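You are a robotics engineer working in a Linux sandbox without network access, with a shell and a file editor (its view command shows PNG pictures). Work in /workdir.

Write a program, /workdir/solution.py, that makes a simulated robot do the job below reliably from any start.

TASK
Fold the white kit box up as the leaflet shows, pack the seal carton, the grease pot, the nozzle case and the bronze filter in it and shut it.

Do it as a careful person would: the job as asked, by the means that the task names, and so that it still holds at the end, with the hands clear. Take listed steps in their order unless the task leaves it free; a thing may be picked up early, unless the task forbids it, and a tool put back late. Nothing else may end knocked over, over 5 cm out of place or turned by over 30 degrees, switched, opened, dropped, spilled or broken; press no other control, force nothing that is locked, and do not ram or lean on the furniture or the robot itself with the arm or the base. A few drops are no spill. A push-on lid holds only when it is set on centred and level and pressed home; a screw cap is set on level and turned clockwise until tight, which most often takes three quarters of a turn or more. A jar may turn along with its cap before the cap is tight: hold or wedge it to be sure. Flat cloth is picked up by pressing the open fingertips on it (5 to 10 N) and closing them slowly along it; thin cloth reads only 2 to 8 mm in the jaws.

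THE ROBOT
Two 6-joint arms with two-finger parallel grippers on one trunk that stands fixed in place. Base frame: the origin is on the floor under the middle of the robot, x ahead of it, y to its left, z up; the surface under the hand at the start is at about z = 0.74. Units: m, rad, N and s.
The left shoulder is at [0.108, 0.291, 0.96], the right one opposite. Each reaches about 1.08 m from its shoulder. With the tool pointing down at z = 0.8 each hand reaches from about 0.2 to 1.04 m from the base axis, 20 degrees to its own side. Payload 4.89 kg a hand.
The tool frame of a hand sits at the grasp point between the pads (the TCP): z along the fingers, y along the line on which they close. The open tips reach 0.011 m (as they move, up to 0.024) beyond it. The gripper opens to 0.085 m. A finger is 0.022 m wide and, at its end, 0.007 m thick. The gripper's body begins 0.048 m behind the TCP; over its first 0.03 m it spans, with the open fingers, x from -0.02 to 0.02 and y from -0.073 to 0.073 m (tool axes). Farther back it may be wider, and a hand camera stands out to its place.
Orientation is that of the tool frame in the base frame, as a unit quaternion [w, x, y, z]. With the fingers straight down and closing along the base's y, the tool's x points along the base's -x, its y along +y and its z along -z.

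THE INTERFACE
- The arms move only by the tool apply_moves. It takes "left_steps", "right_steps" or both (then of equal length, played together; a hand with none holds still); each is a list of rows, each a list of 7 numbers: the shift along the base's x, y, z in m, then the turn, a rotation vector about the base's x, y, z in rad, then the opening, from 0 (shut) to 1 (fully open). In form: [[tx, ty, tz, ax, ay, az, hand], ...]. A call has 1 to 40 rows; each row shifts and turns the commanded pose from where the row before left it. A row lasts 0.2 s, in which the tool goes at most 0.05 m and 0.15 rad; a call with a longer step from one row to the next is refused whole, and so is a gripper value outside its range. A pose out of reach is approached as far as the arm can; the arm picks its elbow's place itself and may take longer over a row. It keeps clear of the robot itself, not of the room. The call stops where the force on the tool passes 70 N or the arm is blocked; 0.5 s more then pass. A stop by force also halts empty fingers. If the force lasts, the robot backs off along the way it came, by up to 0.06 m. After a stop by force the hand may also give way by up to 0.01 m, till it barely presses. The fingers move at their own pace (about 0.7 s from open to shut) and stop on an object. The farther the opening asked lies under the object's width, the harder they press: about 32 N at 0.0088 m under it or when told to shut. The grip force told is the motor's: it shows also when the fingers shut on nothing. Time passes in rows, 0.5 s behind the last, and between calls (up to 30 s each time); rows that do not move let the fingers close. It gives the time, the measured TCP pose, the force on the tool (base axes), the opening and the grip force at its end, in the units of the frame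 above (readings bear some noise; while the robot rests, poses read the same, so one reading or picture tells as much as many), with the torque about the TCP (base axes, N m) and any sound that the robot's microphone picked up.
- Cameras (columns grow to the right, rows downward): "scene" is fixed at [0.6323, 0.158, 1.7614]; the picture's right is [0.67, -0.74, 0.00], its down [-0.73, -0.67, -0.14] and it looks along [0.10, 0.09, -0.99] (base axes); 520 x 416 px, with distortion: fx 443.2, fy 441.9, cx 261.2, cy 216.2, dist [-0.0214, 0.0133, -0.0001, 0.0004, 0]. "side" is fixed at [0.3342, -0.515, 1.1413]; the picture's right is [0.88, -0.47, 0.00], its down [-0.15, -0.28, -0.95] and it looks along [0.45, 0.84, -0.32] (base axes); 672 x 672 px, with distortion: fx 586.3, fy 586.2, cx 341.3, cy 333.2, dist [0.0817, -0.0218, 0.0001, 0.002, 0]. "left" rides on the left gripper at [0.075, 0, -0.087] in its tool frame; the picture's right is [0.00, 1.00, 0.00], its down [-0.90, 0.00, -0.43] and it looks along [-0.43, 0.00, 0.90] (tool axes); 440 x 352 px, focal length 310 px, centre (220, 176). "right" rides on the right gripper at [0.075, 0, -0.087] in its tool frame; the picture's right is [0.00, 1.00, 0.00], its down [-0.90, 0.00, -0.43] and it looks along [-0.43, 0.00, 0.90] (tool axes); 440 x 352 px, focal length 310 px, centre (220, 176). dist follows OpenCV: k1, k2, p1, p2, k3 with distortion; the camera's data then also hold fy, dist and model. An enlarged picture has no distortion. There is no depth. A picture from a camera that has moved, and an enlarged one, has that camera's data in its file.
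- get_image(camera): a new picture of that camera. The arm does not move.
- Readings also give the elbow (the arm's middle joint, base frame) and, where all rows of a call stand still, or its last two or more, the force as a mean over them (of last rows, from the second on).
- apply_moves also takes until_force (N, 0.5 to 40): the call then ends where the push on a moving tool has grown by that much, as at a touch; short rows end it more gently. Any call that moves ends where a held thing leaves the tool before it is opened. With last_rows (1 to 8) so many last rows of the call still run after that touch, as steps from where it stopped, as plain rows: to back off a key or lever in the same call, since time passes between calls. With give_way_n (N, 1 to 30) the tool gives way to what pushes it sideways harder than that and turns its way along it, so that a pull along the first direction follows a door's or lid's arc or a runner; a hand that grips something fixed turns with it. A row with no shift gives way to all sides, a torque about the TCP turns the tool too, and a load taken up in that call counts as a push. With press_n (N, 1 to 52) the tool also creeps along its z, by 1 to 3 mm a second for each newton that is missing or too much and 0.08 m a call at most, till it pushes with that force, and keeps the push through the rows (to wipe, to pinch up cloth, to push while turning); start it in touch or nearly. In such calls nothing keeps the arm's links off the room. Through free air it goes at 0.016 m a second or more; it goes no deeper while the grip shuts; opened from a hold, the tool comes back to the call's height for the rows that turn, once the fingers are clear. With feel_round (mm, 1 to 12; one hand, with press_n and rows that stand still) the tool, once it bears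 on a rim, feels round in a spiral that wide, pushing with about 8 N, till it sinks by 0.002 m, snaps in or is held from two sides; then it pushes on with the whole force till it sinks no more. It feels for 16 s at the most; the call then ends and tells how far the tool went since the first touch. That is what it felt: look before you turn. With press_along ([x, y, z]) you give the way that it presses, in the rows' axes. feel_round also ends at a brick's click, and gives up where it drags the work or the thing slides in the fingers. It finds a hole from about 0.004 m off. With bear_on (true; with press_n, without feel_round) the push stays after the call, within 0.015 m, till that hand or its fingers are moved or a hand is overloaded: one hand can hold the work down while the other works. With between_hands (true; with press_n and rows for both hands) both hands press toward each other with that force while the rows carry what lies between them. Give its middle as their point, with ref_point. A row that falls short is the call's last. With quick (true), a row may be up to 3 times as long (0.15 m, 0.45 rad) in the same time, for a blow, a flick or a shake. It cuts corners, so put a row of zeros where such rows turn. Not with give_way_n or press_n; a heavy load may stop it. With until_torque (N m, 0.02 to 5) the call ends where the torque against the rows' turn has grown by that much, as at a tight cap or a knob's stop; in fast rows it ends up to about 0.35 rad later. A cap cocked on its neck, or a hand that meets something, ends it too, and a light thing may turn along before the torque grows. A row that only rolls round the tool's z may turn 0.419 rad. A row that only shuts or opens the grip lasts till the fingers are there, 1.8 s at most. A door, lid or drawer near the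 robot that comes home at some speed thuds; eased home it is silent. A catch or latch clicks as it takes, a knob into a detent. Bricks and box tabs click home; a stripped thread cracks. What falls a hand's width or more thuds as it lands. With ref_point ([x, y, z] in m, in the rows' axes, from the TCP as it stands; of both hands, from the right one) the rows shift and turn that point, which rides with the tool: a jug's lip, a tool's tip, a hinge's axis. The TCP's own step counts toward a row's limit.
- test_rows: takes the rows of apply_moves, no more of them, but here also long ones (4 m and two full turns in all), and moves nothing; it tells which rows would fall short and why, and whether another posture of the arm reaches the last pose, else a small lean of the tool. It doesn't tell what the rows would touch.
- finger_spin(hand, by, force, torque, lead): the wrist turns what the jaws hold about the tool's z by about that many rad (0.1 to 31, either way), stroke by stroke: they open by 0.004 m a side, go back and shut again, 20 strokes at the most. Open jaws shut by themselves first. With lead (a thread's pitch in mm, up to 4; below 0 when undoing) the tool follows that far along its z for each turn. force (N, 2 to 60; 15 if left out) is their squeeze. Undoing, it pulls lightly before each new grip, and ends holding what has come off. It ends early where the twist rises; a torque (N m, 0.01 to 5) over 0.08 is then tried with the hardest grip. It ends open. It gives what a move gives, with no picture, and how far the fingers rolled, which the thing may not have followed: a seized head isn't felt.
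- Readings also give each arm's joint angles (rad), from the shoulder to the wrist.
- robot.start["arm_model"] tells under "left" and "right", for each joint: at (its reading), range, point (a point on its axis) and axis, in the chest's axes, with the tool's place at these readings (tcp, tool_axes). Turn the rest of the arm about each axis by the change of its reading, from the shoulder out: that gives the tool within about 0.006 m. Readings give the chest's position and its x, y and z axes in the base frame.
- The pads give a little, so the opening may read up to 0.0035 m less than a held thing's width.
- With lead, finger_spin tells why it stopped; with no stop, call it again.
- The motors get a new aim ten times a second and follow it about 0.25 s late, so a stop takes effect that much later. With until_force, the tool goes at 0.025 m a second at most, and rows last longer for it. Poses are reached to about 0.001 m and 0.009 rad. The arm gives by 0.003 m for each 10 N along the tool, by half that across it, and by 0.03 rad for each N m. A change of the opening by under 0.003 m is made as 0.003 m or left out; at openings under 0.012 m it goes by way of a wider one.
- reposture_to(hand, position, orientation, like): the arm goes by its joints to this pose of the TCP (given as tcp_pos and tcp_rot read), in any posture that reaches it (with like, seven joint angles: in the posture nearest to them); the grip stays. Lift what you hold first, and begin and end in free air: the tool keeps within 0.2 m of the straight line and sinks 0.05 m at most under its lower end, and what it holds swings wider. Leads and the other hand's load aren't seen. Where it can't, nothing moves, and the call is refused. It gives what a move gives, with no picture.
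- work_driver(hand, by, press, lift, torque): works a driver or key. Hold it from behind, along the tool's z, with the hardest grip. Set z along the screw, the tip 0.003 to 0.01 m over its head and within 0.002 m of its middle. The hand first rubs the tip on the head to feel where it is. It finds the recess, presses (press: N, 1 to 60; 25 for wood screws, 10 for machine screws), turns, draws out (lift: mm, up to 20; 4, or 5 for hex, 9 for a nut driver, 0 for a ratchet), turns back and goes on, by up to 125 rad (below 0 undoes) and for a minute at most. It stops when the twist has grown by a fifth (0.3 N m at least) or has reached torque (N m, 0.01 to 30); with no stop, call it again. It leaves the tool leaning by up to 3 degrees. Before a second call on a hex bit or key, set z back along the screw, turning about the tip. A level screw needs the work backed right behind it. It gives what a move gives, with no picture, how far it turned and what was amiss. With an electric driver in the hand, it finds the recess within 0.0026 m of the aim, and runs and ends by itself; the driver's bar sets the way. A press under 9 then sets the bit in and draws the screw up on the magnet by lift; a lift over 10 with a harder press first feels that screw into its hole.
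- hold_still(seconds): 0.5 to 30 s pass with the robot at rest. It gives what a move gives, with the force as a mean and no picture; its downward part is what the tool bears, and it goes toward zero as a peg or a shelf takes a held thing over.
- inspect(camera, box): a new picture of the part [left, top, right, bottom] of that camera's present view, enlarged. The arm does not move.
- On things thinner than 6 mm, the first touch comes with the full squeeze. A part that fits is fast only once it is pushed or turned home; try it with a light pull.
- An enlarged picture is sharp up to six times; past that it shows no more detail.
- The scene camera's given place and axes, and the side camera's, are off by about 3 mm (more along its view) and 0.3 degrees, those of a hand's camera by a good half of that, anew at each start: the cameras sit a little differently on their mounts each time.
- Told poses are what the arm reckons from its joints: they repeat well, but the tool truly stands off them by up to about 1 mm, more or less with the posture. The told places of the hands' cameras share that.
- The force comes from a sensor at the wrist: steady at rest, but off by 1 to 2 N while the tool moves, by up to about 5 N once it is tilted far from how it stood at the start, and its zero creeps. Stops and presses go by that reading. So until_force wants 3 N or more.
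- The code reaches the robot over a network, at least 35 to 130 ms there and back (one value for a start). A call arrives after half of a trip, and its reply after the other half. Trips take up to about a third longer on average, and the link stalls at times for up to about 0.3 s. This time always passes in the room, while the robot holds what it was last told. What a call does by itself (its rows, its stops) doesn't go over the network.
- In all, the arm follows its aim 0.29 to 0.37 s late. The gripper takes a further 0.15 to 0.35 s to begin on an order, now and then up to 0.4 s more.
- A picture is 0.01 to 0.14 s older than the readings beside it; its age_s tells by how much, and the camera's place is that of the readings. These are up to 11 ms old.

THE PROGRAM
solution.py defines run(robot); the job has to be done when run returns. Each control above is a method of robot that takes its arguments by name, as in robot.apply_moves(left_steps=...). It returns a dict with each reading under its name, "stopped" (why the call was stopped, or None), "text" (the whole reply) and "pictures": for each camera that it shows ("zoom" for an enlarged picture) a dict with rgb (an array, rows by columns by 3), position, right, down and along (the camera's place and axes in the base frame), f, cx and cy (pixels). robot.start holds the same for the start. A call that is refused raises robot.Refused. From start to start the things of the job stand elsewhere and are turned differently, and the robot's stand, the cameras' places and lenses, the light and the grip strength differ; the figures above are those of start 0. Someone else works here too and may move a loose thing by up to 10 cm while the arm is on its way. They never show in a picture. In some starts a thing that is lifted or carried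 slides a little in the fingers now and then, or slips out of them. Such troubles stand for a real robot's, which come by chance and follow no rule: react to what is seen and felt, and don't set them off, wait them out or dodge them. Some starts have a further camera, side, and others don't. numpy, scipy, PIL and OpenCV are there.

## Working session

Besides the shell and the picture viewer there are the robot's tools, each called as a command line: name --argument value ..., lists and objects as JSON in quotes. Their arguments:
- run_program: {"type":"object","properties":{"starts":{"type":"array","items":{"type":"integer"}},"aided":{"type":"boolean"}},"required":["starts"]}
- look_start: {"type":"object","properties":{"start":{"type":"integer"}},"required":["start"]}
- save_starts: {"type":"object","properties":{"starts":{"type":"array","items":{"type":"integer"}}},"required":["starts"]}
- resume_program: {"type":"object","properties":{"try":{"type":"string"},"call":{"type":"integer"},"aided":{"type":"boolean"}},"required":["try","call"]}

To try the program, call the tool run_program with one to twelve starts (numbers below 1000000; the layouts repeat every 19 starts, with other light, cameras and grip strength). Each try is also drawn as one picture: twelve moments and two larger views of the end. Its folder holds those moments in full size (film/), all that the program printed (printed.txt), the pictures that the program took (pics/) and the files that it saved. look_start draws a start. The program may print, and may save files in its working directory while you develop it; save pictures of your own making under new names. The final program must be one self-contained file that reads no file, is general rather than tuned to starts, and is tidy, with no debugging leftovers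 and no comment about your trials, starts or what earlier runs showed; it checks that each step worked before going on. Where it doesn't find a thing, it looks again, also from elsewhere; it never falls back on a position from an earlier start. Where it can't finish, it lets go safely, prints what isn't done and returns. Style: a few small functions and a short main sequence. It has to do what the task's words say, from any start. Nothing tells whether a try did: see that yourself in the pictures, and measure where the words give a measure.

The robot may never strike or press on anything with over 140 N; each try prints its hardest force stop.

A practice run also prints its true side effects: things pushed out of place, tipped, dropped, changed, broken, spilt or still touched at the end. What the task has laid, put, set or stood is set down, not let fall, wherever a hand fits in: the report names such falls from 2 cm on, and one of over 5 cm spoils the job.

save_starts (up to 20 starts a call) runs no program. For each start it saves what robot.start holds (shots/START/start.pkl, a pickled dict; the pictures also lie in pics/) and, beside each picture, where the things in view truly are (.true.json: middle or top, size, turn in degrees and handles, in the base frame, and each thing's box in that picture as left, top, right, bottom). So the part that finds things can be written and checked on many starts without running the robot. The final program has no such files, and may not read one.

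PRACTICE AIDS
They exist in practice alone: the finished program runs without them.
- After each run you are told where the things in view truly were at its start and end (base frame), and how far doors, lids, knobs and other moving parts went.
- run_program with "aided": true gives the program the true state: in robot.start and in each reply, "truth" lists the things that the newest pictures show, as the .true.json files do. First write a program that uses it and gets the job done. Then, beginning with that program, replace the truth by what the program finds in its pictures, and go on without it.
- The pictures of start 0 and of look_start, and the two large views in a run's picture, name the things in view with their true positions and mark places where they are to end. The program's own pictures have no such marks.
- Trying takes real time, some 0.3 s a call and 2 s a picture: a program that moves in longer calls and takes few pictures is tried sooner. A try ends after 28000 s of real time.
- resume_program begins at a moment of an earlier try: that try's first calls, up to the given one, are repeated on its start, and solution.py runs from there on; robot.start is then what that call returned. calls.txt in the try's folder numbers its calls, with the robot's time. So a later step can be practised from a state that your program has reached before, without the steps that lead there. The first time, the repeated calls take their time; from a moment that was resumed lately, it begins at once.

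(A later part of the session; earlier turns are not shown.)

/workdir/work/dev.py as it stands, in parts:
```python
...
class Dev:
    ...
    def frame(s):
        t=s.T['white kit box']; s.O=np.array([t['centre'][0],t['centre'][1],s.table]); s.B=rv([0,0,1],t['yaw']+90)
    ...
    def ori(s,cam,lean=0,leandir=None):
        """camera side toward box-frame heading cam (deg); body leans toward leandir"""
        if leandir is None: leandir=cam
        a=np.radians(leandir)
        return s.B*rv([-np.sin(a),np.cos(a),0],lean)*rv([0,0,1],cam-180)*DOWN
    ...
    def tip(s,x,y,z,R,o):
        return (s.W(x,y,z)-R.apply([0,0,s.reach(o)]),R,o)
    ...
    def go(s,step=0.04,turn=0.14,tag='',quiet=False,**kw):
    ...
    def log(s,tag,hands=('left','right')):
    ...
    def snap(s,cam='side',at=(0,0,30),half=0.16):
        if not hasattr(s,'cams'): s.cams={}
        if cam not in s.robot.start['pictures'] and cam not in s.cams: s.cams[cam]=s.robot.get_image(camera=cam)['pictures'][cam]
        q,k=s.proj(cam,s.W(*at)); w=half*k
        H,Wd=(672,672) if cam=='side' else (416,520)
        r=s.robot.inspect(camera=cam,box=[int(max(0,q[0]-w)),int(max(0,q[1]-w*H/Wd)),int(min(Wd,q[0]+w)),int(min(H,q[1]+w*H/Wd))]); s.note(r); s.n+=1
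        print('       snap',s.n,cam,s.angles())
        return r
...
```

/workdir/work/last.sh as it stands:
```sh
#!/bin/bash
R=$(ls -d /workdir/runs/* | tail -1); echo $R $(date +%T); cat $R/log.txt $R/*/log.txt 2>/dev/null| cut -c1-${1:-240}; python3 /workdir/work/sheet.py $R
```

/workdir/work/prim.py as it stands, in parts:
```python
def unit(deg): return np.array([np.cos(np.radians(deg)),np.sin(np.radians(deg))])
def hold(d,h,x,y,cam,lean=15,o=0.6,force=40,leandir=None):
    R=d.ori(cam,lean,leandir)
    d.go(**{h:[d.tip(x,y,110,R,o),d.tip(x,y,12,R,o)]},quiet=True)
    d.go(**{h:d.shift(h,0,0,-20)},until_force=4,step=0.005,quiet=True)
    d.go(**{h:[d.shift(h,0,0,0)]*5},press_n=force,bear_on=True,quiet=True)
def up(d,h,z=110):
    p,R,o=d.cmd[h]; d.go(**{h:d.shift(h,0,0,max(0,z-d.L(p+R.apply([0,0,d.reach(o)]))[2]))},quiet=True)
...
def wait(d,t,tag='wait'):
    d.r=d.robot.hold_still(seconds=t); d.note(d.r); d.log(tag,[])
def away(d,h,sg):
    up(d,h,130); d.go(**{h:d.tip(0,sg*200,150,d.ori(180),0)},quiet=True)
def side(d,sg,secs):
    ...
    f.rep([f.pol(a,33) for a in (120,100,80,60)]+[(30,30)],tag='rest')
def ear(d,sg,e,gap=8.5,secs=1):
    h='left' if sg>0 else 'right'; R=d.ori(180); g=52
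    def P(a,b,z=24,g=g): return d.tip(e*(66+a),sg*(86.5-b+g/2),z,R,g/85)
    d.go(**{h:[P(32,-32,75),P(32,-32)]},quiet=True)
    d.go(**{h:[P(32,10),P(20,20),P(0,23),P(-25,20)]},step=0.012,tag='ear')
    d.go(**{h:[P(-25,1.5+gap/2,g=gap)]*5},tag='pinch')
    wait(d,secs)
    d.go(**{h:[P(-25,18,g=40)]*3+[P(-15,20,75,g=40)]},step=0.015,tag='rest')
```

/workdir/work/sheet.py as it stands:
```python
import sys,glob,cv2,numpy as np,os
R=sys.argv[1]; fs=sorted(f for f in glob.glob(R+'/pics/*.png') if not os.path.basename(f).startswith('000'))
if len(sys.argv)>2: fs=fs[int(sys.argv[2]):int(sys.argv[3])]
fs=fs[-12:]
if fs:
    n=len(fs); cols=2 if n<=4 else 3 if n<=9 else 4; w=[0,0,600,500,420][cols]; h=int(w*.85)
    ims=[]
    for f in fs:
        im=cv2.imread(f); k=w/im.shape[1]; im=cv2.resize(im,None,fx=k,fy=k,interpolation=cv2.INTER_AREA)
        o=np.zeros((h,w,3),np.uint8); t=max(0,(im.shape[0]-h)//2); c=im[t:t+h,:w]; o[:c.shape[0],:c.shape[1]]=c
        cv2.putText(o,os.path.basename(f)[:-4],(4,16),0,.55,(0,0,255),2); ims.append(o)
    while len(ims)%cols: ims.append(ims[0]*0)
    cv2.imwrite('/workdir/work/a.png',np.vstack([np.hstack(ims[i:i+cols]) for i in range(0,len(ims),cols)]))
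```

```bash
/workdir/work/last.sh
```

```text
/workdir/runs/014_start6 07:06:29
  bite cmd 40.8 -0.8 at 42.2 -0.4 F 5.5 3.3  [0.508, 0.195, 0.741] 
  bite cmd 36.0 -0.8 at 41.1 -0.5 F 15.3 4.7  [0.508, 0.195, 0.741] 
  bite cmd 35.0 -0.8 at 40.9 -0.5 F 16.7 4.8  [0.508, 0.195, 0.741] 
  arc cmd 19.2 31.4 at 22.2 34.3 F 11.7 9.4 RS=56 [0.508, 0.195, 0.741] 
   cmd 52.0 34.0 at 51.3 33.6 F -0.6 -0.1 RS=24 [0.508, 0.195, 0.741] 
   cmd 54.0 12.0 at 53.5 11.7 F -0.2 0.0 RS=24 [0.508, 0.195, 0.741] 
  over cmd -22.3 25.9 at -22.2 26.7 F 4.0 0.9 RS=133 [0.508, 0.195, 0.741] 
  36.4 wait | box(1 0 1 y-89 t0) RS=134
  rest cmd 30.0 30.0 at 28.7 29.6 F -0.4 -0.2 RS=79 [0.508, 0.195, 0.741] 
  47.5 ear | R (-40.8 -91.0 23.6) e(-0.2 -1.5 0.5) F(0.1 -0.2 -0.5) g52.4 | box(6 0 1 y-89 t0) RFE=9 RS=79 LBE=2 FW=1 WT=1
  49.2 pinch | R (-40.3 -84.1 23.4) e(-0.6 -0.9 0.6) F(0.5 -0.9 0.6) g8.0 | box(6 0 1 y-89 t0) RFE=9 RS=93 FW=1 LBE=2 WT=1
  50.8 wait | box(6 0 1 y-89 t0) RFE=9 RS=93 FW=1 LBE=2 WT=1
  53.0 rest | R (-50.5 -85.5 74.0) e(-0.4 -1.0 1.0) F(0.2 0.7 -0.6) g40.0 | box(6 0 1 y-89 t0) RFE=9 RS=79 LBE=2 FW=1 WT=1
  57.8 ear | R (42.0 -91.9 24.9) e(-0.9 -0.6 -0.4) F(3.0 -2.7 2.0) g54.5 | box(-8 0 1 y-96 t0) RBE=1 RS=106 LBE=1 WT=-2
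  59.6 pinch | R (40.9 -83.1 26.1) e(0.1 -1.9 -1.7) F(-0.8 -0.2 4.0) g27.2 | box(-8 0 1 y-96 t0) RBE=1 RS=98 LBE=1 WT=-2
  61.1 wait | box(-8 0 1 y-96 t0) RBE=1 RS=98 LBE=1 WT=-2
  64.1 rest | R (51.4 -85.5 74.2) e(-0.3 -1.0 0.8) F(-0.3 0.3 -0.3) g40.0 | box(-8 0 1 y-96 t0) RBE=1 RS=79 LBE=1 WT=-2
       snap 24 side RBE=1 RS=79 LBE=1 WT=-2
  bite cmd 40.8 -0.7 at 44.0 -0.6 F 10.3 1.4 RS=79 RBE=1 RFE=8 LBE=1 WT=-2 [0.5, 0.198, 0.741] 
  bite cmd 37.8 -0.7 at 43.3 -0.3 F 16.5 1.6 RS=79 RBE=1 LBE=1 RFE=8 WT=-2 [0.5, 0.198, 0.741] 
  arc cmd 21.2 33.4 at 24.1 35.4 F 8.9 6.4 RS=79 LS=58 RBE=1 RFE=8 LBE=1 WT=-2 [0.5, 0.198, 0.741] 
   cmd 52.0 34.0 at 52.1 33.4 F -0.2 -0.2 RS=79 LS=26 RBE=1 RFE=8 LBE=1 WT=-2 [0.5, 0.198, 0.741] 
   cmd 54.0 12.0 at 54.1 11.4 F 0.5 0.1 RS=79 LS=26 RBE=1 RFE=8 LBE=1 WT=-2 [0.501, 0.198, 0.741] 
  over cmd -22.3 25.9 at -20.3 26.4 F 6.5 1.6 RS=79 LS=135 RBE=1 RFE=8 LBE=-1 LFE=-1 WT=-2 [0.501, 0.198, 0.741] 
 123.2 wait | box(2 4 1 y-95 t0) RS=79 LS=136 RFE=8 RBE=1 LBE=-4 LFE=-4 WT=-2
  rest cmd 30.0 30.0 at 30.2 29.9 F -0.4 0.3 RS=79 LS=81 RFE=8 RBE=1 LBE=-1 LFE=-1 WT=-2 [0.501, 0.199, 0.741] 
 133.3 ear | L (-41.7 93.2 23.3) e(0.8 -0.6 0.6) F(-0.3 -0.4 0.8) g51.6 | box(4 4 1 y-96 t0) RS=79 LS=81 LFE=3 RFE=8 RBE=1 FW=1 WT=-1 LBE=-1
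 135.1 pinch | L (-41.6 86.2 23.6) e(0.6 -1.2 0.4) F(0.4 1.2 0.8) g9.2 | box(4 4 1 y-96 t0) RS=79 LS=93 LFE=3 RFE=8 RBE=1 FW=1 WT=-1 LBE=-1
 136.6 wait | box(4 4 1 y-96 t0) RS=79 LS=93 LFE=3 RFE=8 RBE=1 FW=1 WT=-1 LBE=-1
 138.8 rest | L (-51.1 86.8 74.1) e(0.2 -0.3 0.9) F(0.2 -0.7 0.3) g40.0 | box(4 4 1 y-96 t0) RS=79 LFE=3 LS=81 RFE=8 RBE=1 FW=1 WT=-1 LBE=-1
 143.7 ear | L (41.0 93.8 23.3) e(0.1 -1.3 0.7) F(0.1 -0.1 1.0) g52.0 | box(4 4 1 y-96 t0) RS=79 LS=81 LBE=1 RFE=8 RBE=1 FW=1 WT=-2 LFE=3 left lid wing=1
 145.4 pinch | L (40.8 86.9 23.5) e(0.4 -1.8 0.5) F(1.1 1.3 1.4) g8.8 | box(4 4 1 y-96 t0) RS=79 LS=95 LBE=1 RFE=8 RBE=1 FW=1 WT=-2 LFE=3 left lid wing=1
 147.0 wait | box(3 5 1 y-96 t0) RS=79 LS=95 LBE=1 RFE=8 RBE=1 FW=1 WT=-2 LFE=3 left lid wing=1
 149.1 rest | L (50.3 87.4 74.0) e(0.9 -0.8 0.9) F(-0.5 -0.1 0.3) g39.6 | box(3 5 1 y-96 t0) RS=79 LBE=1 LS=81 RFE=8 RBE=1 FW=1 WT=-2 LFE=3
       snap 53 side LS=81 RS=79 LFE=3 LBE=1 RFE=8 RBE=1 left lid wing=1
       snap 54 scene LS=81 RS=79 LFE=3 LBE=1 RFE=8 RBE=1 left lid wing=1
 156.1 end | L (0.8 200.9 148.8) e(-0.8 -0.9 1.2) F(-0.4 -1.1 0.8) g0.0 | R (-0.8 -200.5 150.7) e(0.9 0.6 -0.7) F(-0.2 0.5 -0.2) g0.0 | box(3 5 1 y-96 t0) LS=81 RS=79 LFE=3 LBE=1 RFE=8 RBE=1 left lid wing=1
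```

View /workdir/work/a.png

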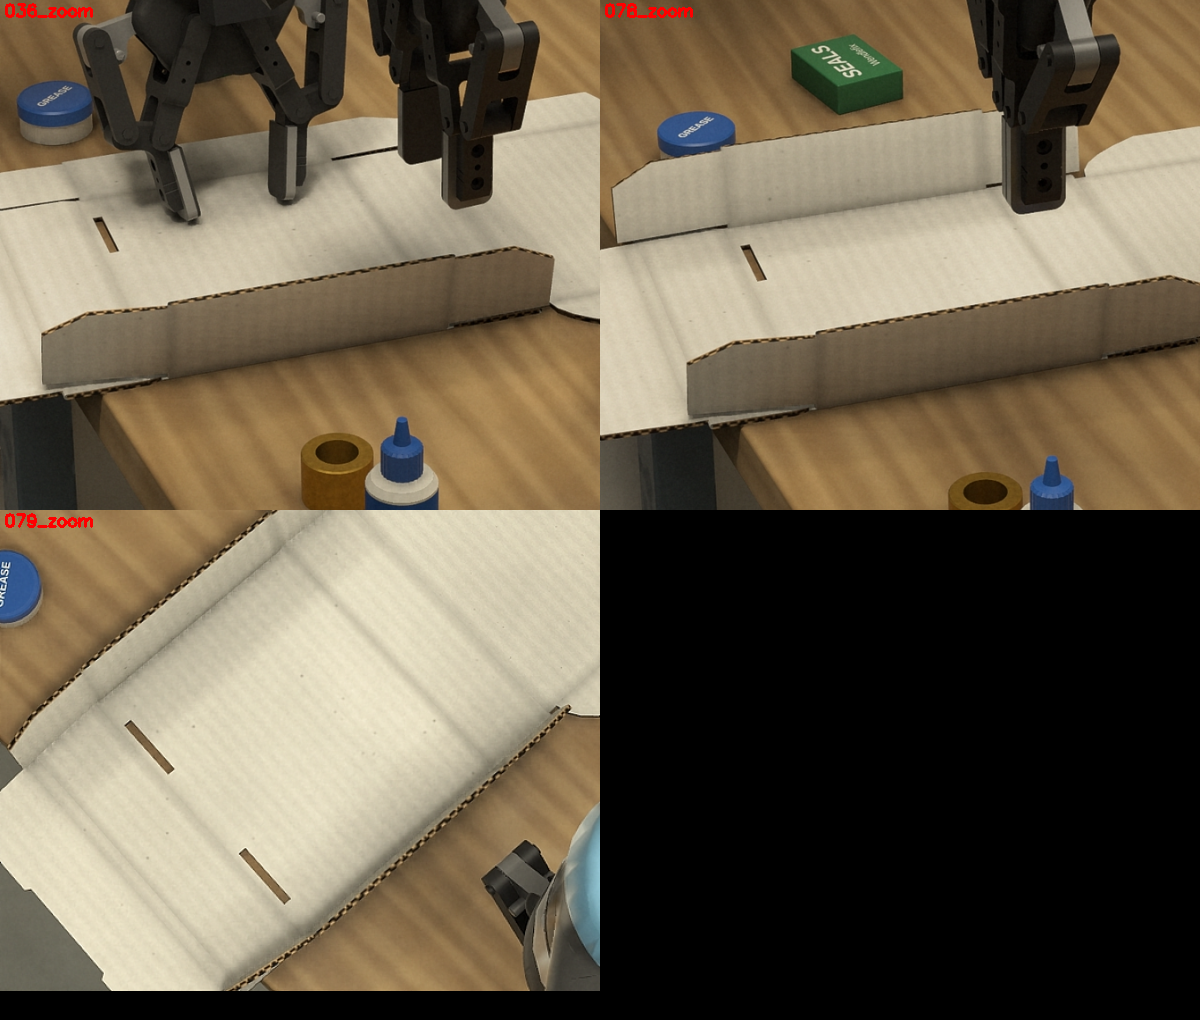

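```bash
cd /workdir; python3 - <<'E'
s=open('work/prim.py').read()
a=s.index("def ear(")
s=s[:a]+'''def ear(d,sg,e,secs=1,z=11,bend=2.5):
    h='left' if sg>0 else 'right'; R=d.ori(sg*90); r=38
    def P(a,b,z=z): return d.tip(e*(66+a),sg*(86.5-b),z,R,0)
    arc=lambda A:[P(r*np.cos(a),r*np.sin(a)) for a in np.radians(A)]
    d.go(**{h:[P(40,-26,65),P(40,-26)]},quiet=True)
    d.go(**{h:[P(40,0)]},step=0.008,tag='ear0')
    d.go(**{h:arc([15,30,45,60])},step=0.012,tag='ear1')
    d.go(**{h:arc([75,90,105,120,135,150])},step=0.012,tag='ear2')
    d.go(**{h:[P(-38,11+bend)]},step=0.004,tag='ear3')
    wait(d,secs)
    d.go(**{h:[P(-32,25),P(0,38),P(0,38,65)]},step=0.02,tag='rest')
'''
s=s.replace("force=40","force=30")
open('work/prim.py','w').write(s)
E
cat > work/e1.py <<'E'
def main(robot):
    d=Dev(robot)
    side(d,-1,5); up(d,'right',65)
    ear(d,-1,-1); ear(d,-1,1,5); d.snap('side',(0,-40,20),0.14)
    up(d,'right'); up(d,'left'); d.frame()
    side(d,1,10); up(d,'left',65)
    ear(d,1,-1,1,bend=0); ear(d,1,1,5,bend=0); 
    away(d,'left',1); away(d,'right',-1)
    d.snap('side',(0,0,20),0.14); d.snap('scene',(0,0,20),0.16); d.log('end')
E
cat work/dev.py work/prim.py work/e1.py > solution.py
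```

```text
(no output)
```

run_program --starts '[6]' --aided true

```text
start 6: the program ran to its end; ended at 143 s after 68 calls; force stops 0; side effects: none; picture: runs/015_start6/film.png
truly, at the start (base frame, m): white kit box middle [0.507, 0.195, 0.741], turned -90.0 degrees; seal carton middle [0.558, 0.423, 0.749], turned 97.0 degrees; white kit box inside top [0.509, 0.195, 0.743], turned -90.0 degrees; grease pot middle [0.456, 0.372, 0.75], turned 35.0 degrees; nozzle case middle [0.618, 0.023, 0.749], turned -130.0 degrees; bronze filter middle [0.458, 0.002, 0.751], turned -62.0 degrees; blue flush bottle middle [0.453, -0.074, 0.782], turned 22.0 degrees; green primer bottle middle [0.453, -0.132, 0.777], turned 22.0 degrees; white kit box left side middle [0.506, 0.303, 0.741], turned to 0.0 degrees (shut 90.0, open 0.0); white kit box left front ear middle [0.414, 0.302, 0.741], turned to -0.0 degrees (shut 90.0, open 0.0); white kit box right back ear middle [0.598, 0.088, 0.741], turned to 0.0 degrees (shut 90.0, open 0.0); white kit box right side middle [0.508, 0.087, 0.741], turned to 0.0 degrees (shut 90.0, open 0.0); yellow oil bottle middle [0.453, -0.19, 0.779], turned 22.0 degrees; white kit box left back ear middle [0.597, 0.304, 0.741], turned to 0.0 degrees (shut 90.0, open 0.0); black caddy middle [0.635, -0.19, 0.753], turned 0.0 degrees; white kit box right lid wing middle [0.687, 0.099, 0.741], turned to 0.0 degrees (shut 90.0, open 0.0)
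truly, at the end (base frame, m): white kit box middle [0.51, 0.198, 0.741], turned -89.0 degrees; seal carton middle [0.558, 0.423, 0.749], turned 97.0 degrees; white kit box inside top [0.512, 0.198, 0.743], turned -89.0 degrees; grease pot middle [0.456, 0.372, 0.75], turned 35.0 degrees; nozzle case middle [0.618, 0.023, 0.749], turned -130.0 degrees; bronze filter middle [0.458, 0.002, 0.751], turned -62.0 degrees; blue flush bottle middle [0.453, -0.074, 0.782], turned 22.0 degrees; white kit box left side middle [0.509, 0.291, 0.762], turned to 73.6 degrees (shut 90.0, open 0.0); white kit box right side middle [0.511, 0.104, 0.762], turned to 68.5 degrees (shut 90.0, open 0.0); white kit box left back ear middle [0.571, 0.268, 0.769], turned to 101.3 degrees (shut 90.0, open 0.0); green primer bottle middle [0.453, -0.132, 0.777], turned 22.0 degrees; white kit box left front ear middle [0.446, 0.264, 0.77], turned to 95.2 degrees (shut 90.0, open 0.0); white kit box right back ear middle [0.575, 0.127, 0.77], turned to 93.8 degrees (shut 90.0, open 0.0); white kit box right front ear middle [0.448, 0.128, 0.771], turned to 95.3 degrees (shut 90.0, open 0.0); yellow oil bottle middle [0.453, -0.19, 0.779], turned 22.0 degrees; black caddy middle [0.635, -0.19, 0.753], turned 0.0 degrees
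truly, parts that move: white kit box left side turns from 90 (shut) to 0 (open) degrees: 0 at the start, 0 to 135.5 on the way, 73.6 at the end; white kit box left front ear turns from 90 (shut) to 0 (open) degrees: -0 at the start, -2.3 to 172 on the way, 95.2 at the end; white kit box right back ear turns from 90 (shut) to 0 (open) degrees: 0 at the start, 0 to 172 on the way, 93.8 at the end; white kit box right side turns from 90 (shut) to 0 (open) degrees: 0 at the start, 0 to 133.1 on the way, 68.5 at the end; white kit box left back ear turns from 90 (shut) to 0 (open) degrees: 0 at the start, -2.2 to 172 on the way, 101.3 at the end; white kit box right lid wing turns from 90 (shut) to 0 (open) degrees: 0 at the start, 0 to 0 on the way, -0 at the end; white kit box front wall turns from 90 (shut) to 0 (open) degrees: -0 at the start, -0 to 0.1 on the way, 0.1 at the end; white kit box back wall turns from 90 (shut) to 0 (open) degrees: -0 at the start, -0 to 0.2 on the way, 0.1 at the end
```

```bash
/workdir/work/last.sh | grep -v "bite"
```

```text
/workdir/runs/015_start6 07:08:42
  arc cmd 18.9 31.5 at 21.9 34.3 F 11.2 7.9 RS=56 [0.508, 0.195, 0.741] 
   cmd 52.0 34.0 at 52.1 33.6 F 0.4 -0.7 RS=24 [0.508, 0.195, 0.741] 
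   cmd 54.0 12.0 at 53.5 11.9 F -0.2 -0.2 RS=24 [0.508, 0.195, 0.741] 
  over cmd -22.3 25.9 at -21.7 26.5 F 4.5 1.0 RS=132 [0.508, 0.195, 0.741] 
  31.5 wait | box(1 0 1 y-89 t0) RS=133
  rest cmd 30.0 30.0 at 29.4 29.7 F -0.1 -0.1 RS=77 [0.508, 0.195, 0.741] 
  38.3 ear0 | R (-105.7 -85.8 10.3) e(-0.3 -0.7 0.7) F(0.1 -1.8 -0.1) g0.0 | box(1 0 1 y-89 t0) RFE=22 RS=90
  39.8 ear1 | R (-85.0 -52.6 11.1) e(0.0 -1.0 -0.1) F(-0.6 -0.5 -0.1) g0.0 | box(1 0 1 y-89 t0) RFE=80 RS=90
  41.8 ear2 | R (-32.5 -66.1 11.2) e(-0.6 -1.3 -0.2) F(-0.9 1.0 -0.4) g0.0 | box(1 0 1 y-89 t0) RFE=163 RS=73
  42.9 ear3 | R (-28.3 -72.1 10.8) e(0.3 -0.9 0.2) F(-0.7 1.4 0.6) g0.0 | box(1 0 1 y-89 t0) RFE=172 RS=72
  44.5 wait | box(1 0 1 y-89 t0) RFE=172 RS=72
  46.5 rest | R (-66.4 -47.7 64.7) e(0.4 -0.8 0.3) F(0.0 -0.1 0.1) g0.0 | box(1 0 1 y-89 t0) RFE=96 RS=72
  50.1 ear0 | R (106.1 -85.7 10.4) e(-0.1 -0.8 0.6) F(0.1 -1.4 -0.3) g0.0 | box(1 0 1 y-89 t0) RBE=21 RS=90
  51.7 ear1 | R (85.5 -53.1 11.0) e(-0.5 -0.5 0.0) F(0.8 -1.0 -0.1) g0.0 | box(1 0 1 y-89 t0) RBE=85 RS=89
  54.5 ear2 | R (33.8 -67.4 10.6) e(-0.7 -0.1 0.4) F(0.0 0.6 0.1) g0.0 | box(1 0 1 y-89 t0) RBE=166 RS=73 RFE=95
  55.6 ear3 | R (29.6 -71.9 10.8) e(-1.6 -1.1 0.2) F(1.3 2.2 0.8) g0.0 | box(1 0 1 y-89 t0) RBE=172 RS=68 RFE=95
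  61.2 wait | box(1 -1 1 y-89 t0) RBE=172 RS=68 RFE=95
  63.2 rest | R (66.8 -47.8 64.8) e(-0.7 -0.7 0.2) F(0.2 -0.7 -0.2) g0.0 | box(2 -1 1 y-89 t0) RBE=102 RS=68 RFE=95
       snap 28 side RBE=102 RS=68 RFE=95
  arc cmd 21.1 33.3 at 23.8 35.2 F 9.1 4.9 RS=68 LS=57 RBE=94 RFE=95 [0.509, 0.196, 0.741] 
   cmd 52.0 34.0 at 51.8 34.0 F -0.0 -1.0 RS=68 LS=25 RBE=94 RFE=95 [0.509, 0.196, 0.741] 
   cmd 54.0 12.0 at 53.1 12.2 F -0.4 0.0 RS=68 LS=25 RBE=94 RFE=95 [0.509, 0.197, 0.741] 
  over cmd -22.3 25.9 at -21.8 26.9 F 5.2 1.2 LS=135 RS=68 RBE=94 RFE=95 LBE=-1 LFE=-1 [0.51, 0.196, 0.741] 
 100.9 wait | box(1 2 1 y-90 t0) RS=68 LS=136 RBE=94 RFE=95 LBE=-2 LFE=-2
  rest cmd 30.0 30.0 at 28.2 30.0 F -0.7 -0.5 RS=68 LS=80 RBE=94 RFE=95 LFE=-1 LBE=-1 [0.51, 0.197, 0.741] 
 107.8 ear0 | L (-105.8 86.1 11.0) e(-0.2 0.3 0.0) F(0.0 0.8 0.3) g0.0 | box(1 3 1 y-89 t0) LFE=25 RS=68 RBE=94 RFE=95 LS=89 LBE=-1
 109.3 ear1 | L (-84.5 52.4 10.8) e(-0.5 1.2 0.2) F(-1.1 0.3 0.6) g0.0 | box(1 3 1 y-89 t0) LFE=82 RS=68 RBE=94 RFE=95 LS=89 LBE=-1
 111.3 ear2 | L (-32.6 66.2 11.2) e(-0.4 1.2 -0.2) F(-1.0 -0.6 0.2) g0.0 | box(1 3 1 y-89 t0) LFE=160 RS=68 LS=76 RBE=94 RFE=95 LBE=-1
 112.6 ear3 | L (-27.3 74.2 11.4) e(-0.7 1.2 -0.4) F(-1.3 -1.4 0.8) g0.0 | box(1 3 1 y-89 t0) LFE=172 RS=68 LS=75 RBE=94 RFE=95 LBE=-1
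 114.2 wait | box(1 3 1 y-89 t0) LFE=172 RS=68 LS=75 RBE=94 RFE=95 LBE=-1
 117.0 rest | L (-65.1 48.3 64.5) e(-0.9 0.2 0.5) F(-0.3 -0.6 0.6) g0.0 | box(1 3 1 y-89 t0) RS=68 RBE=94 LFE=95 RFE=95 LS=75 LBE=-1
 120.7 ear0 | L (107.2 86.1 11.0) e(-1.2 0.4 0.0) F(-0.5 1.0 0.3) g0.0 | box(1 3 1 y-89 t0) LBE=25 RS=68 RBE=94 RFE=95 LS=90
 122.3 ear1 | L (86.7 53.1 10.7) e(-1.6 0.5 0.3) F(0.3 -0.6 0.7) g0.0 | box(1 4 1 y-89 t0) LBE=84 RS=68 RBE=94 RFE=95 LS=89
 124.2 ear2 | L (34.0 66.8 11.2) e(-0.9 0.7 -0.2) F(0.1 -0.7 0.7) g0.0 | box(1 4 1 y-89 t0) LBE=162 RS=68 LS=76 RBE=94 RFE=95 LFE=95
 125.6 ear3 | L (29.2 74.3 11.0) e(-1.2 1.1 0.0) F(0.5 -1.7 1.1) g0.0 | box(1 4 1 y-89 t0) LBE=172 RS=68 LS=74 RBE=94 RFE=95 LFE=95
 131.2 wait | box(1 4 1 y-89 t0) LBE=172 RS=68 LS=74 RBE=94 RFE=95 LFE=95
 133.1 rest | L (67.0 48.2 64.6) e(-1.0 0.3 0.4) F(-0.3 0.0 0.6) g0.0 | box(1 4 1 y-89 t0) RS=68 RBE=94 LBE=101 RFE=95 LS=74 LFE=95
       snap 61 side LS=74 RS=68 LBE=101 LFE=95 RBE=94 RFE=95
       snap 62 scene LS=74 RS=68 LBE=101 LFE=95 RBE=94 RFE=95
 142.6 end | L (1.8 199.3 150.0) e(-1.8 0.8 0.0) F(-0.0 -0.2 0.8) g0.0 | R (-0.3 -199.8 149.9) e(0.3 -0.2 0.1) F(0.1 -0.0 -0.5) g0.0 | box(1 4 1 y-89 t0) LS=74 RS=68 LBE=101 LFE=95 RBE=94 RFE=95
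```

View /workdir/work/a.png

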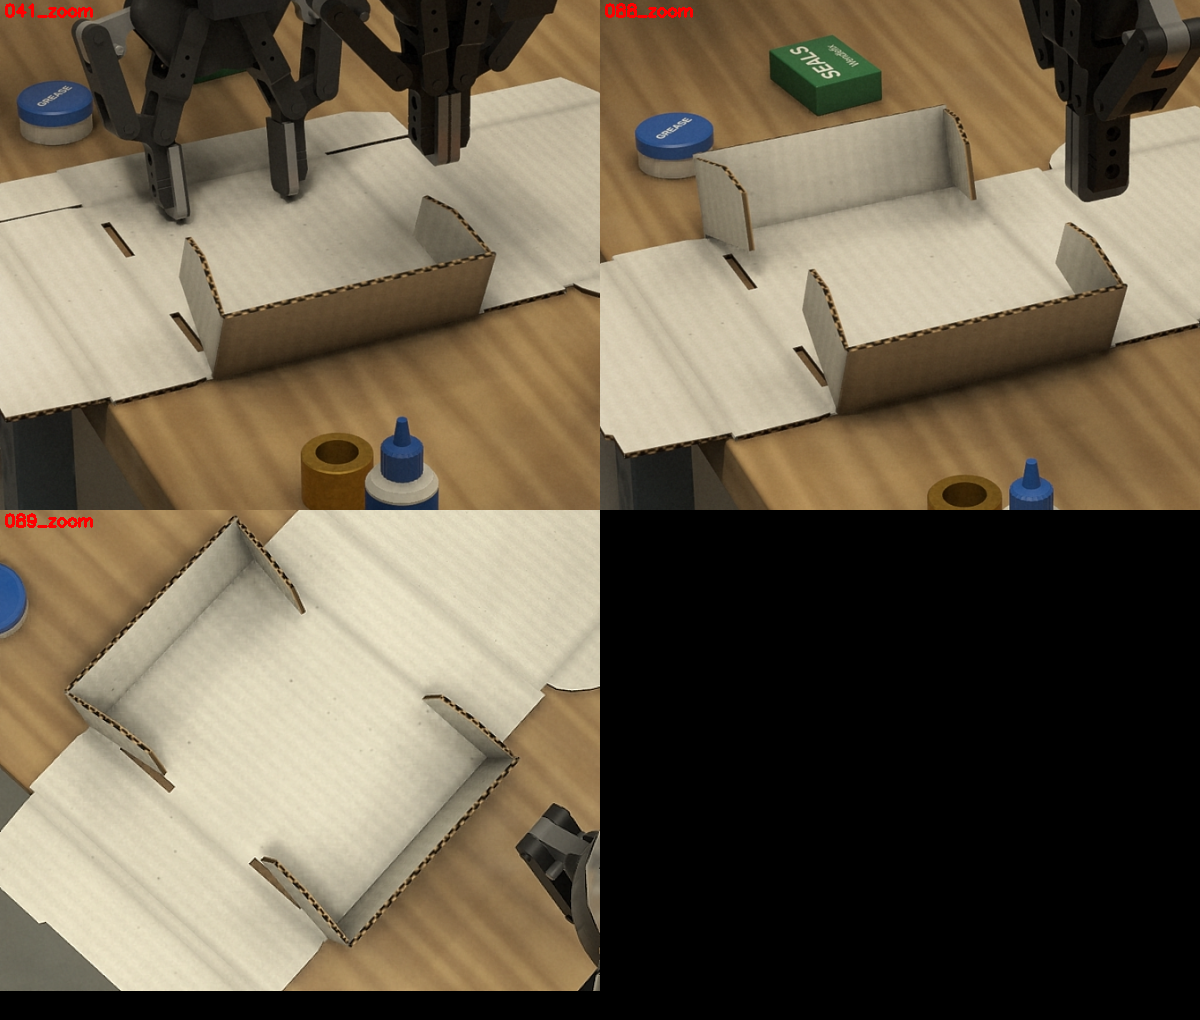

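```bash
cd /workdir; ls; ls work runs; cat work/dev.py; cat work/prim.py; cat work/e1.py; cat work/last.sh
```

```text
pics
runs
shots
solution.py
start0
work
runs:
002_start0
003_start0
004_start0
005_start0
006_start0
007_start0
008_start0
009_start0
010_start0
011_start6
012_start6
013_start6
014_start6
015_start6

work:
a.png
b.png
blank_raw.png
dev.py
e1.py
hand.py
last.sh
m0.png
m1.png
mont.py
prim.py
rect.py
sheet.py
import numpy as np, json
from scipy.spatial.transform import Rotation as Rot
MM=0.001
_log=open('log.txt','w')
def print(*a):
    _log.write(' '.join(map(str,a))+'\n'); _log.flush()
def quat2R(q): return Rot.from_quat([q[1],q[2],q[3],q[0]])
def rv(axis,deg): return Rot.from_rotvec(np.asarray(axis,float)*np.radians(deg))
DOWN=quat2R([0,0,1,0])
SHORT={'left front ear':'LFE','right front ear':'RFE','left back ear':'LBE','right back ear':'RBE','left side':'LS','right side':'RS','front wall':'FW','wall top':'WT','inner wall':'IW','back wall':'BW'}
class Dev:
    def __init__(s,robot):
        s.robot=robot; s.r=robot.start; s.cmd={}; s.T={}; s.n=0
        s.note(s.r)
        for h in ('left','right'):
            s.sync(h); s.cmd[h][2]=min(1,s.r[h+'_finger_gap']/0.085)
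        s.table=0.74
        s.frame()
    def note(s,r):
        s.seen=[]
        for t in r.get('truth',[]): s.T[t['name']]=t; s.seen.append(t['name'])
    def frame(s):
        t=s.T['white kit box']; s.O=np.array([t['centre'][0],t['centre'][1],s.table]); s.B=rv([0,0,1],t['yaw']+90)
    def W(s,x,y,z): return s.O+s.B.apply(np.array([x,y,z])*MM)
    def L(s,p): return s.B.inv().apply(np.asarray(p)-s.O)/MM
    def meas(s,h): return np.array(s.r[h+'_tcp_pos']),quat2R(s.r[h+'_tcp_rot'])
    def sync(s,h):
        p,R=s.meas(h); s.cmd[h]=[p,R,s.cmd[h][2] if h in s.cmd else 1]
    def ori(s,cam,lean=0,leandir=None):
        """camera side toward box-frame heading cam (deg); body leans toward leandir"""
        if leandir is None: leandir=cam
        a=np.radians(leandir)
        return s.B*rv([-np.sin(a),np.cos(a),0],lean)*rv([0,0,1],cam-180)*DOWN
    @staticmethod
    def reach(o):
        return np.interp(o,[0,.25,.5,.75,1],[.0242,.0244,.0225,.0182,.0111])
    def tip(s,x,y,z,R,o):
        return (s.W(x,y,z)-R.apply([0,0,s.reach(o)]),R,o)
    def at(s,x,y,z,R,o,tx=0,ty=0,tz=0):
        '''tool point (tx,ty,tz from the tips, mm) at box point'''
        return (s.W(x,y,z)-R.apply([tx*MM,ty*MM,s.reach(o)+tz*MM]),R,o)
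    def rows(s,h,path,counts):
        p,R,o=s.cmd[h]; out=[]
        for (p1,R1,o1),n in zip(path,counts):
            d=(p1-p)/n; w=(R1*R.inv()).as_rotvec()/n
            for i in range(n): out.append([*map(float,d),*map(float,w),float(o1)])
            p,R,o=p1,R1,o1
        return out
    def go(s,step=0.04,turn=0.14,tag='',quiet=False,**kw):
        paths={h:kw.pop(h) for h in ('left','right') if h in kw}
        paths={h:(v if isinstance(v,list) else [v]) for h,v in paths.items()}
        counts=None
        for h,path in paths.items():
            p,R,_=s.cmd[h]; c=[]
            for p1,R1,_ in path:
                c.append(max(1,int(np.ceil(max(np.linalg.norm(p1-p)/step,(R1*R.inv()).magnitude()/turn)-1e-6)))); p,R=p1,R1
            counts=c if counts is None else np.maximum(counts,c)
        rows={h:s.rows(h,path,counts) for h,path in paths.items()}
        for i in range(0,sum(counts),40):
            s.r=s.robot.apply_moves(**{h+'_steps':r[i:i+40] for h,r in rows.items()},**kw); s.note(s.r); s.n+=1
            if s.r['stopped']: break
        for h,path in paths.items():
            s.cmd[h]=list(path[-1])
            if s.r['stopped'] or 'press_n' in kw: s.sync(h)
        if not quiet: s.log(tag,paths)
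        return s.r
    def shift(s,h,x,y,z,o=None):
        p,R,o0=s.cmd[h]; return (p+s.B.apply(np.array([x,y,z])*MM),R,o0 if o is None else o)
    def angles(s):
        return ' '.join('%s=%.0f'%(SHORT.get(n[14:],n[14:]),s.T[n]['now']) for n in s.seen if 'now' in s.T[n] and abs(s.T[n]['now'])>0.6)
    def log(s,tag,hands=('left','right')):
        t=s.T['white kit box']; out='%6.1f %s'%(s.r.get('time_s',0),tag)
        for h in hands:
            p,R=s.meas(h); g=s.r[h+'_finger_gap']; tp=s.L(p+R.apply([0,0,s.reach(g/.085)])); F=s.B.inv().apply(s.r[h+'_ft_force'])
            e=s.B.inv().apply(s.cmd[h][0]-p)/MM
            out+=' | %s (%.1f %.1f %.1f) e(%.1f %.1f %.1f) F(%.1f %.1f %.1f) g%.1f'%(h[0].upper(),*tp,*e,*F,g/MM)
        b=s.L(t['centre'])
        out+=' | box(%.0f %.0f %.0f y%.0f t%.0f) %s'%(*b,t['yaw'],t['tilt'],s.angles())
        if s.r['stopped']: out+=' STOP:'+str(s.r['stopped'])[11:70]
        ex=[l for l in s.r['text'].split('\n') if not l.startswith(('left_','right_','time_s','chest','left joints','right joints','stopped','the call'))]
        print(out,*ex)
    def proj(s,cam,P):
        c=s.robot.start['pictures'][cam] if cam in s.robot.start['pictures'] else s.cams[cam]
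        d=np.asarray(P)-c['position']; return np.array([c['f']*(d@c['right'])/(d@c['along'])+c['cx'],c['f']*(d@c['down'])/(d@c['along'])+c['cy']]),c['f']/(d@c['along'])
    def snap(s,cam='side',at=(0,0,30),half=0.16):
        if not hasattr(s,'cams'): s.cams={}
        if cam not in s.robot.start['pictures'] and cam not in s.cams: s.cams[cam]=s.robot.get_image(camera=cam)['pictures'][cam]
        q,k=s.proj(cam,s.W(*at)); w=half*k
        H,Wd=(672,672) if cam=='side' else (416,520)
        r=s.robot.inspect(camera=cam,box=[int(max(0,q[0]-w)),int(max(0,q[1]-w*H/Wd)),int(min(Wd,q[0]+w)),int(min(H,q[1]+w*H/Wd))]); s.note(r); s.n+=1
        print('       snap',s.n,cam,s.angles())
        return r
def run(robot):
    try: main(robot)
    except Exception:
        import traceback; print(traceback.format_exc()[-500:])
def unit(deg): return np.array([np.cos(np.radians(deg)),np.sin(np.radians(deg))])
def hold(d,h,x,y,cam,lean=15,o=0.6,force=30,leandir=None):
    R=d.ori(cam,lean,leandir)
    d.go(**{h:[d.tip(x,y,110,R,o),d.tip(x,y,12,R,o)]},quiet=True)
    d.go(**{h:d.shift(h,0,0,-20)},until_force=4,step=0.005,quiet=True)
    d.go(**{h:[d.shift(h,0,0,0)]*5},press_n=force,bear_on=True,quiet=True)
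def up(d,h,z=110):
    p,R,o=d.cmd[h]; d.go(**{h:d.shift(h,0,0,max(0,z-d.L(p+R.apply([0,0,d.reach(o)]))[2]))},quiet=True)
class Flap:
    """hinge point (x,y), outward heading, length; worker pushes with the finger's narrow side"""
    def __init__(s,d,h,hinge,out,L,face='back',cam=180):
        s.d,s.h,s.H,s.out,s.L=d,h,np.array(hinge,float),out,L; s.R=d.ori(out,0); s.t=(-11,0)
        if face=='back':
            s.R=d.ori(cam,0); s.t=(0,-6.5*np.sign(d.B.inv().apply(s.R.apply([0,1,0]))[:2]@unit(out)))
    def P(s,r,z):
        q=s.H+unit(s.out)*r; return s.d.at(q[0],q[1],z,s.R,0,*s.t)
    def st(s):
        d=s.d;p,R=d.meas(s.h); q=d.L(p+R.apply([s.t[0]*MM,s.t[1]*MM,d.reach(0)])); F=d.B.inv().apply(d.r[s.h+'_ft_force'])-s.F0
        return (q[:2]-s.H)@unit(s.out),q[2],F[:2]@unit(s.out),F[2]
    def rep(s,path,step=0.01,tag='',**kw):
        d=s.d; d.go(**{s.h:[s.P(*p) for p in path]},quiet=True,step=step,**kw)
        print('  %s cmd %.1f %.1f at %.1f %.1f F %.1f %.1f'%(tag,*path[-1],*s.st()),d.angles(),d.T['white kit box']['centre'],d.r['stopped'] or '')
    def peel(s,bite=16,to=50,slow=False):
        d=s.d;h=s.h
        d.go(**{h:[s.P(s.L+6,110),s.P(s.L+6,6)]},quiet=True)
        s.F0=d.B.inv().apply(d.r[h+'_ft_force'])
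        d.go(**{h:d.shift(h,0,0,-15)},until_force=4,step=0.005,quiet=True)
        z0=s.st()[1]
        r=s.L-3; z0-=0.3
        for i in range(4):
            s.rep([(r,z0)],0.003,'bite')
            F=s.st()[2]
            if F>bite-2: break
            r-=min(5,(bite-F)/2.6)
        L=s.st()[0]; b=L-r
        for lo,hi in ((4,to),) if not slow else [(a,a) for a in range(5,to+1,5)]:
            s.rep([(L*np.cos(a)-b,z0+L*np.sin(a)) for a in np.radians(np.arange(lo,hi+1,4))],0.004,'arc')
        assert s.st()[2]>2.5,'slipped'
    def pol(s,a,r):
        a=np.radians(a); return (r*np.cos(a)+1.5*np.sin(a),1.5+r*np.sin(a)-1.5*np.cos(a))
    def face(s,face,cam=180):
        d=s.d; s.R=d.ori(s.out,0); s.t=(-11,0)
        if face=='back':
            s.R=d.ori(cam,0); s.t=(0,-6.5*np.sign(d.B.inv().apply(s.R.apply([0,1,0]))[:2]@unit(s.out)))
def wait(d,t,tag='wait'):
    d.r=d.robot.hold_still(seconds=t); d.note(d.r); d.log(tag,[])
def away(d,h,sg):
    up(d,h,130); d.go(**{h:d.tip(0,sg*200,150,d.ori(180),0)},quiet=True)
def side(d,sg,secs):
    h,k=('left','right') if sg>0 else ('right','left')
    d.go(**{h:d.tip(0,sg*170,130,d.ori(180),0),k:d.tip(0,-sg*55,130,d.ori(-sg*90,15),.6)},quiet=True)
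    hold(d,k,0,-sg*55,-sg*90)
    f=Flap(d,h,(0,sg*86.5),sg*90,43.8); f.peel(18,to=52)
    f.rep([(52,34)]); f.face('side'); f.rep([(54,34),(54,12)],0.04)
    f.rep([(28,14)]+[f.pol(a,33) for a in (60,75,90,105,120,135)],tag='over')
    wait(d,secs)
    f.rep([f.pol(a,33) for a in (120,100,80,60)]+[(30,30)],tag='rest')
def ear(d,sg,e,secs=1,z=11,bend=2.5):
    h='left' if sg>0 else 'right'; R=d.ori(sg*90); r=38
    def P(a,b,z=z): return d.tip(e*(66+a),sg*(86.5-b),z,R,0)
    arc=lambda A:[P(r*np.cos(a),r*np.sin(a)) for a in np.radians(A)]
    d.go(**{h:[P(40,-26,65),P(40,-26)]},quiet=True)
    d.go(**{h:[P(40,0)]},step=0.008,tag='ear0')
    d.go(**{h:arc([15,30,45,60])},step=0.012,tag='ear1')
    d.go(**{h:arc([75,90,105,120,135,150])},step=0.012,tag='ear2')
    d.go(**{h:[P(-38,11+bend)]},step=0.004,tag='ear3')
    wait(d,secs)
    d.go(**{h:[P(-32,25),P(0,38),P(0,38,65)]},step=0.02,tag='rest')
def main(robot):
    d=Dev(robot)
    side(d,-1,5); up(d,'right',65)
    ear(d,-1,-1); ear(d,-1,1,5); d.snap('side',(0,-40,20),0.14)
    up(d,'right'); up(d,'left'); d.frame()
    side(d,1,10); up(d,'left',65)
    ear(d,1,-1,1,bend=0); ear(d,1,1,5,bend=0); 
    away(d,'left',1); away(d,'right',-1)
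    d.snap('side',(0,0,20),0.14); d.snap('scene',(0,0,20),0.16); d.log('end')
#!/bin/bash
R=$(ls -d /workdir/runs/* | tail -1); echo $R $(date +%T); cat $R/log.txt $R/*/log.txt 2>/dev/null| cut -c1-${1:-240}; python3 /workdir/work/sheet.py $R
```

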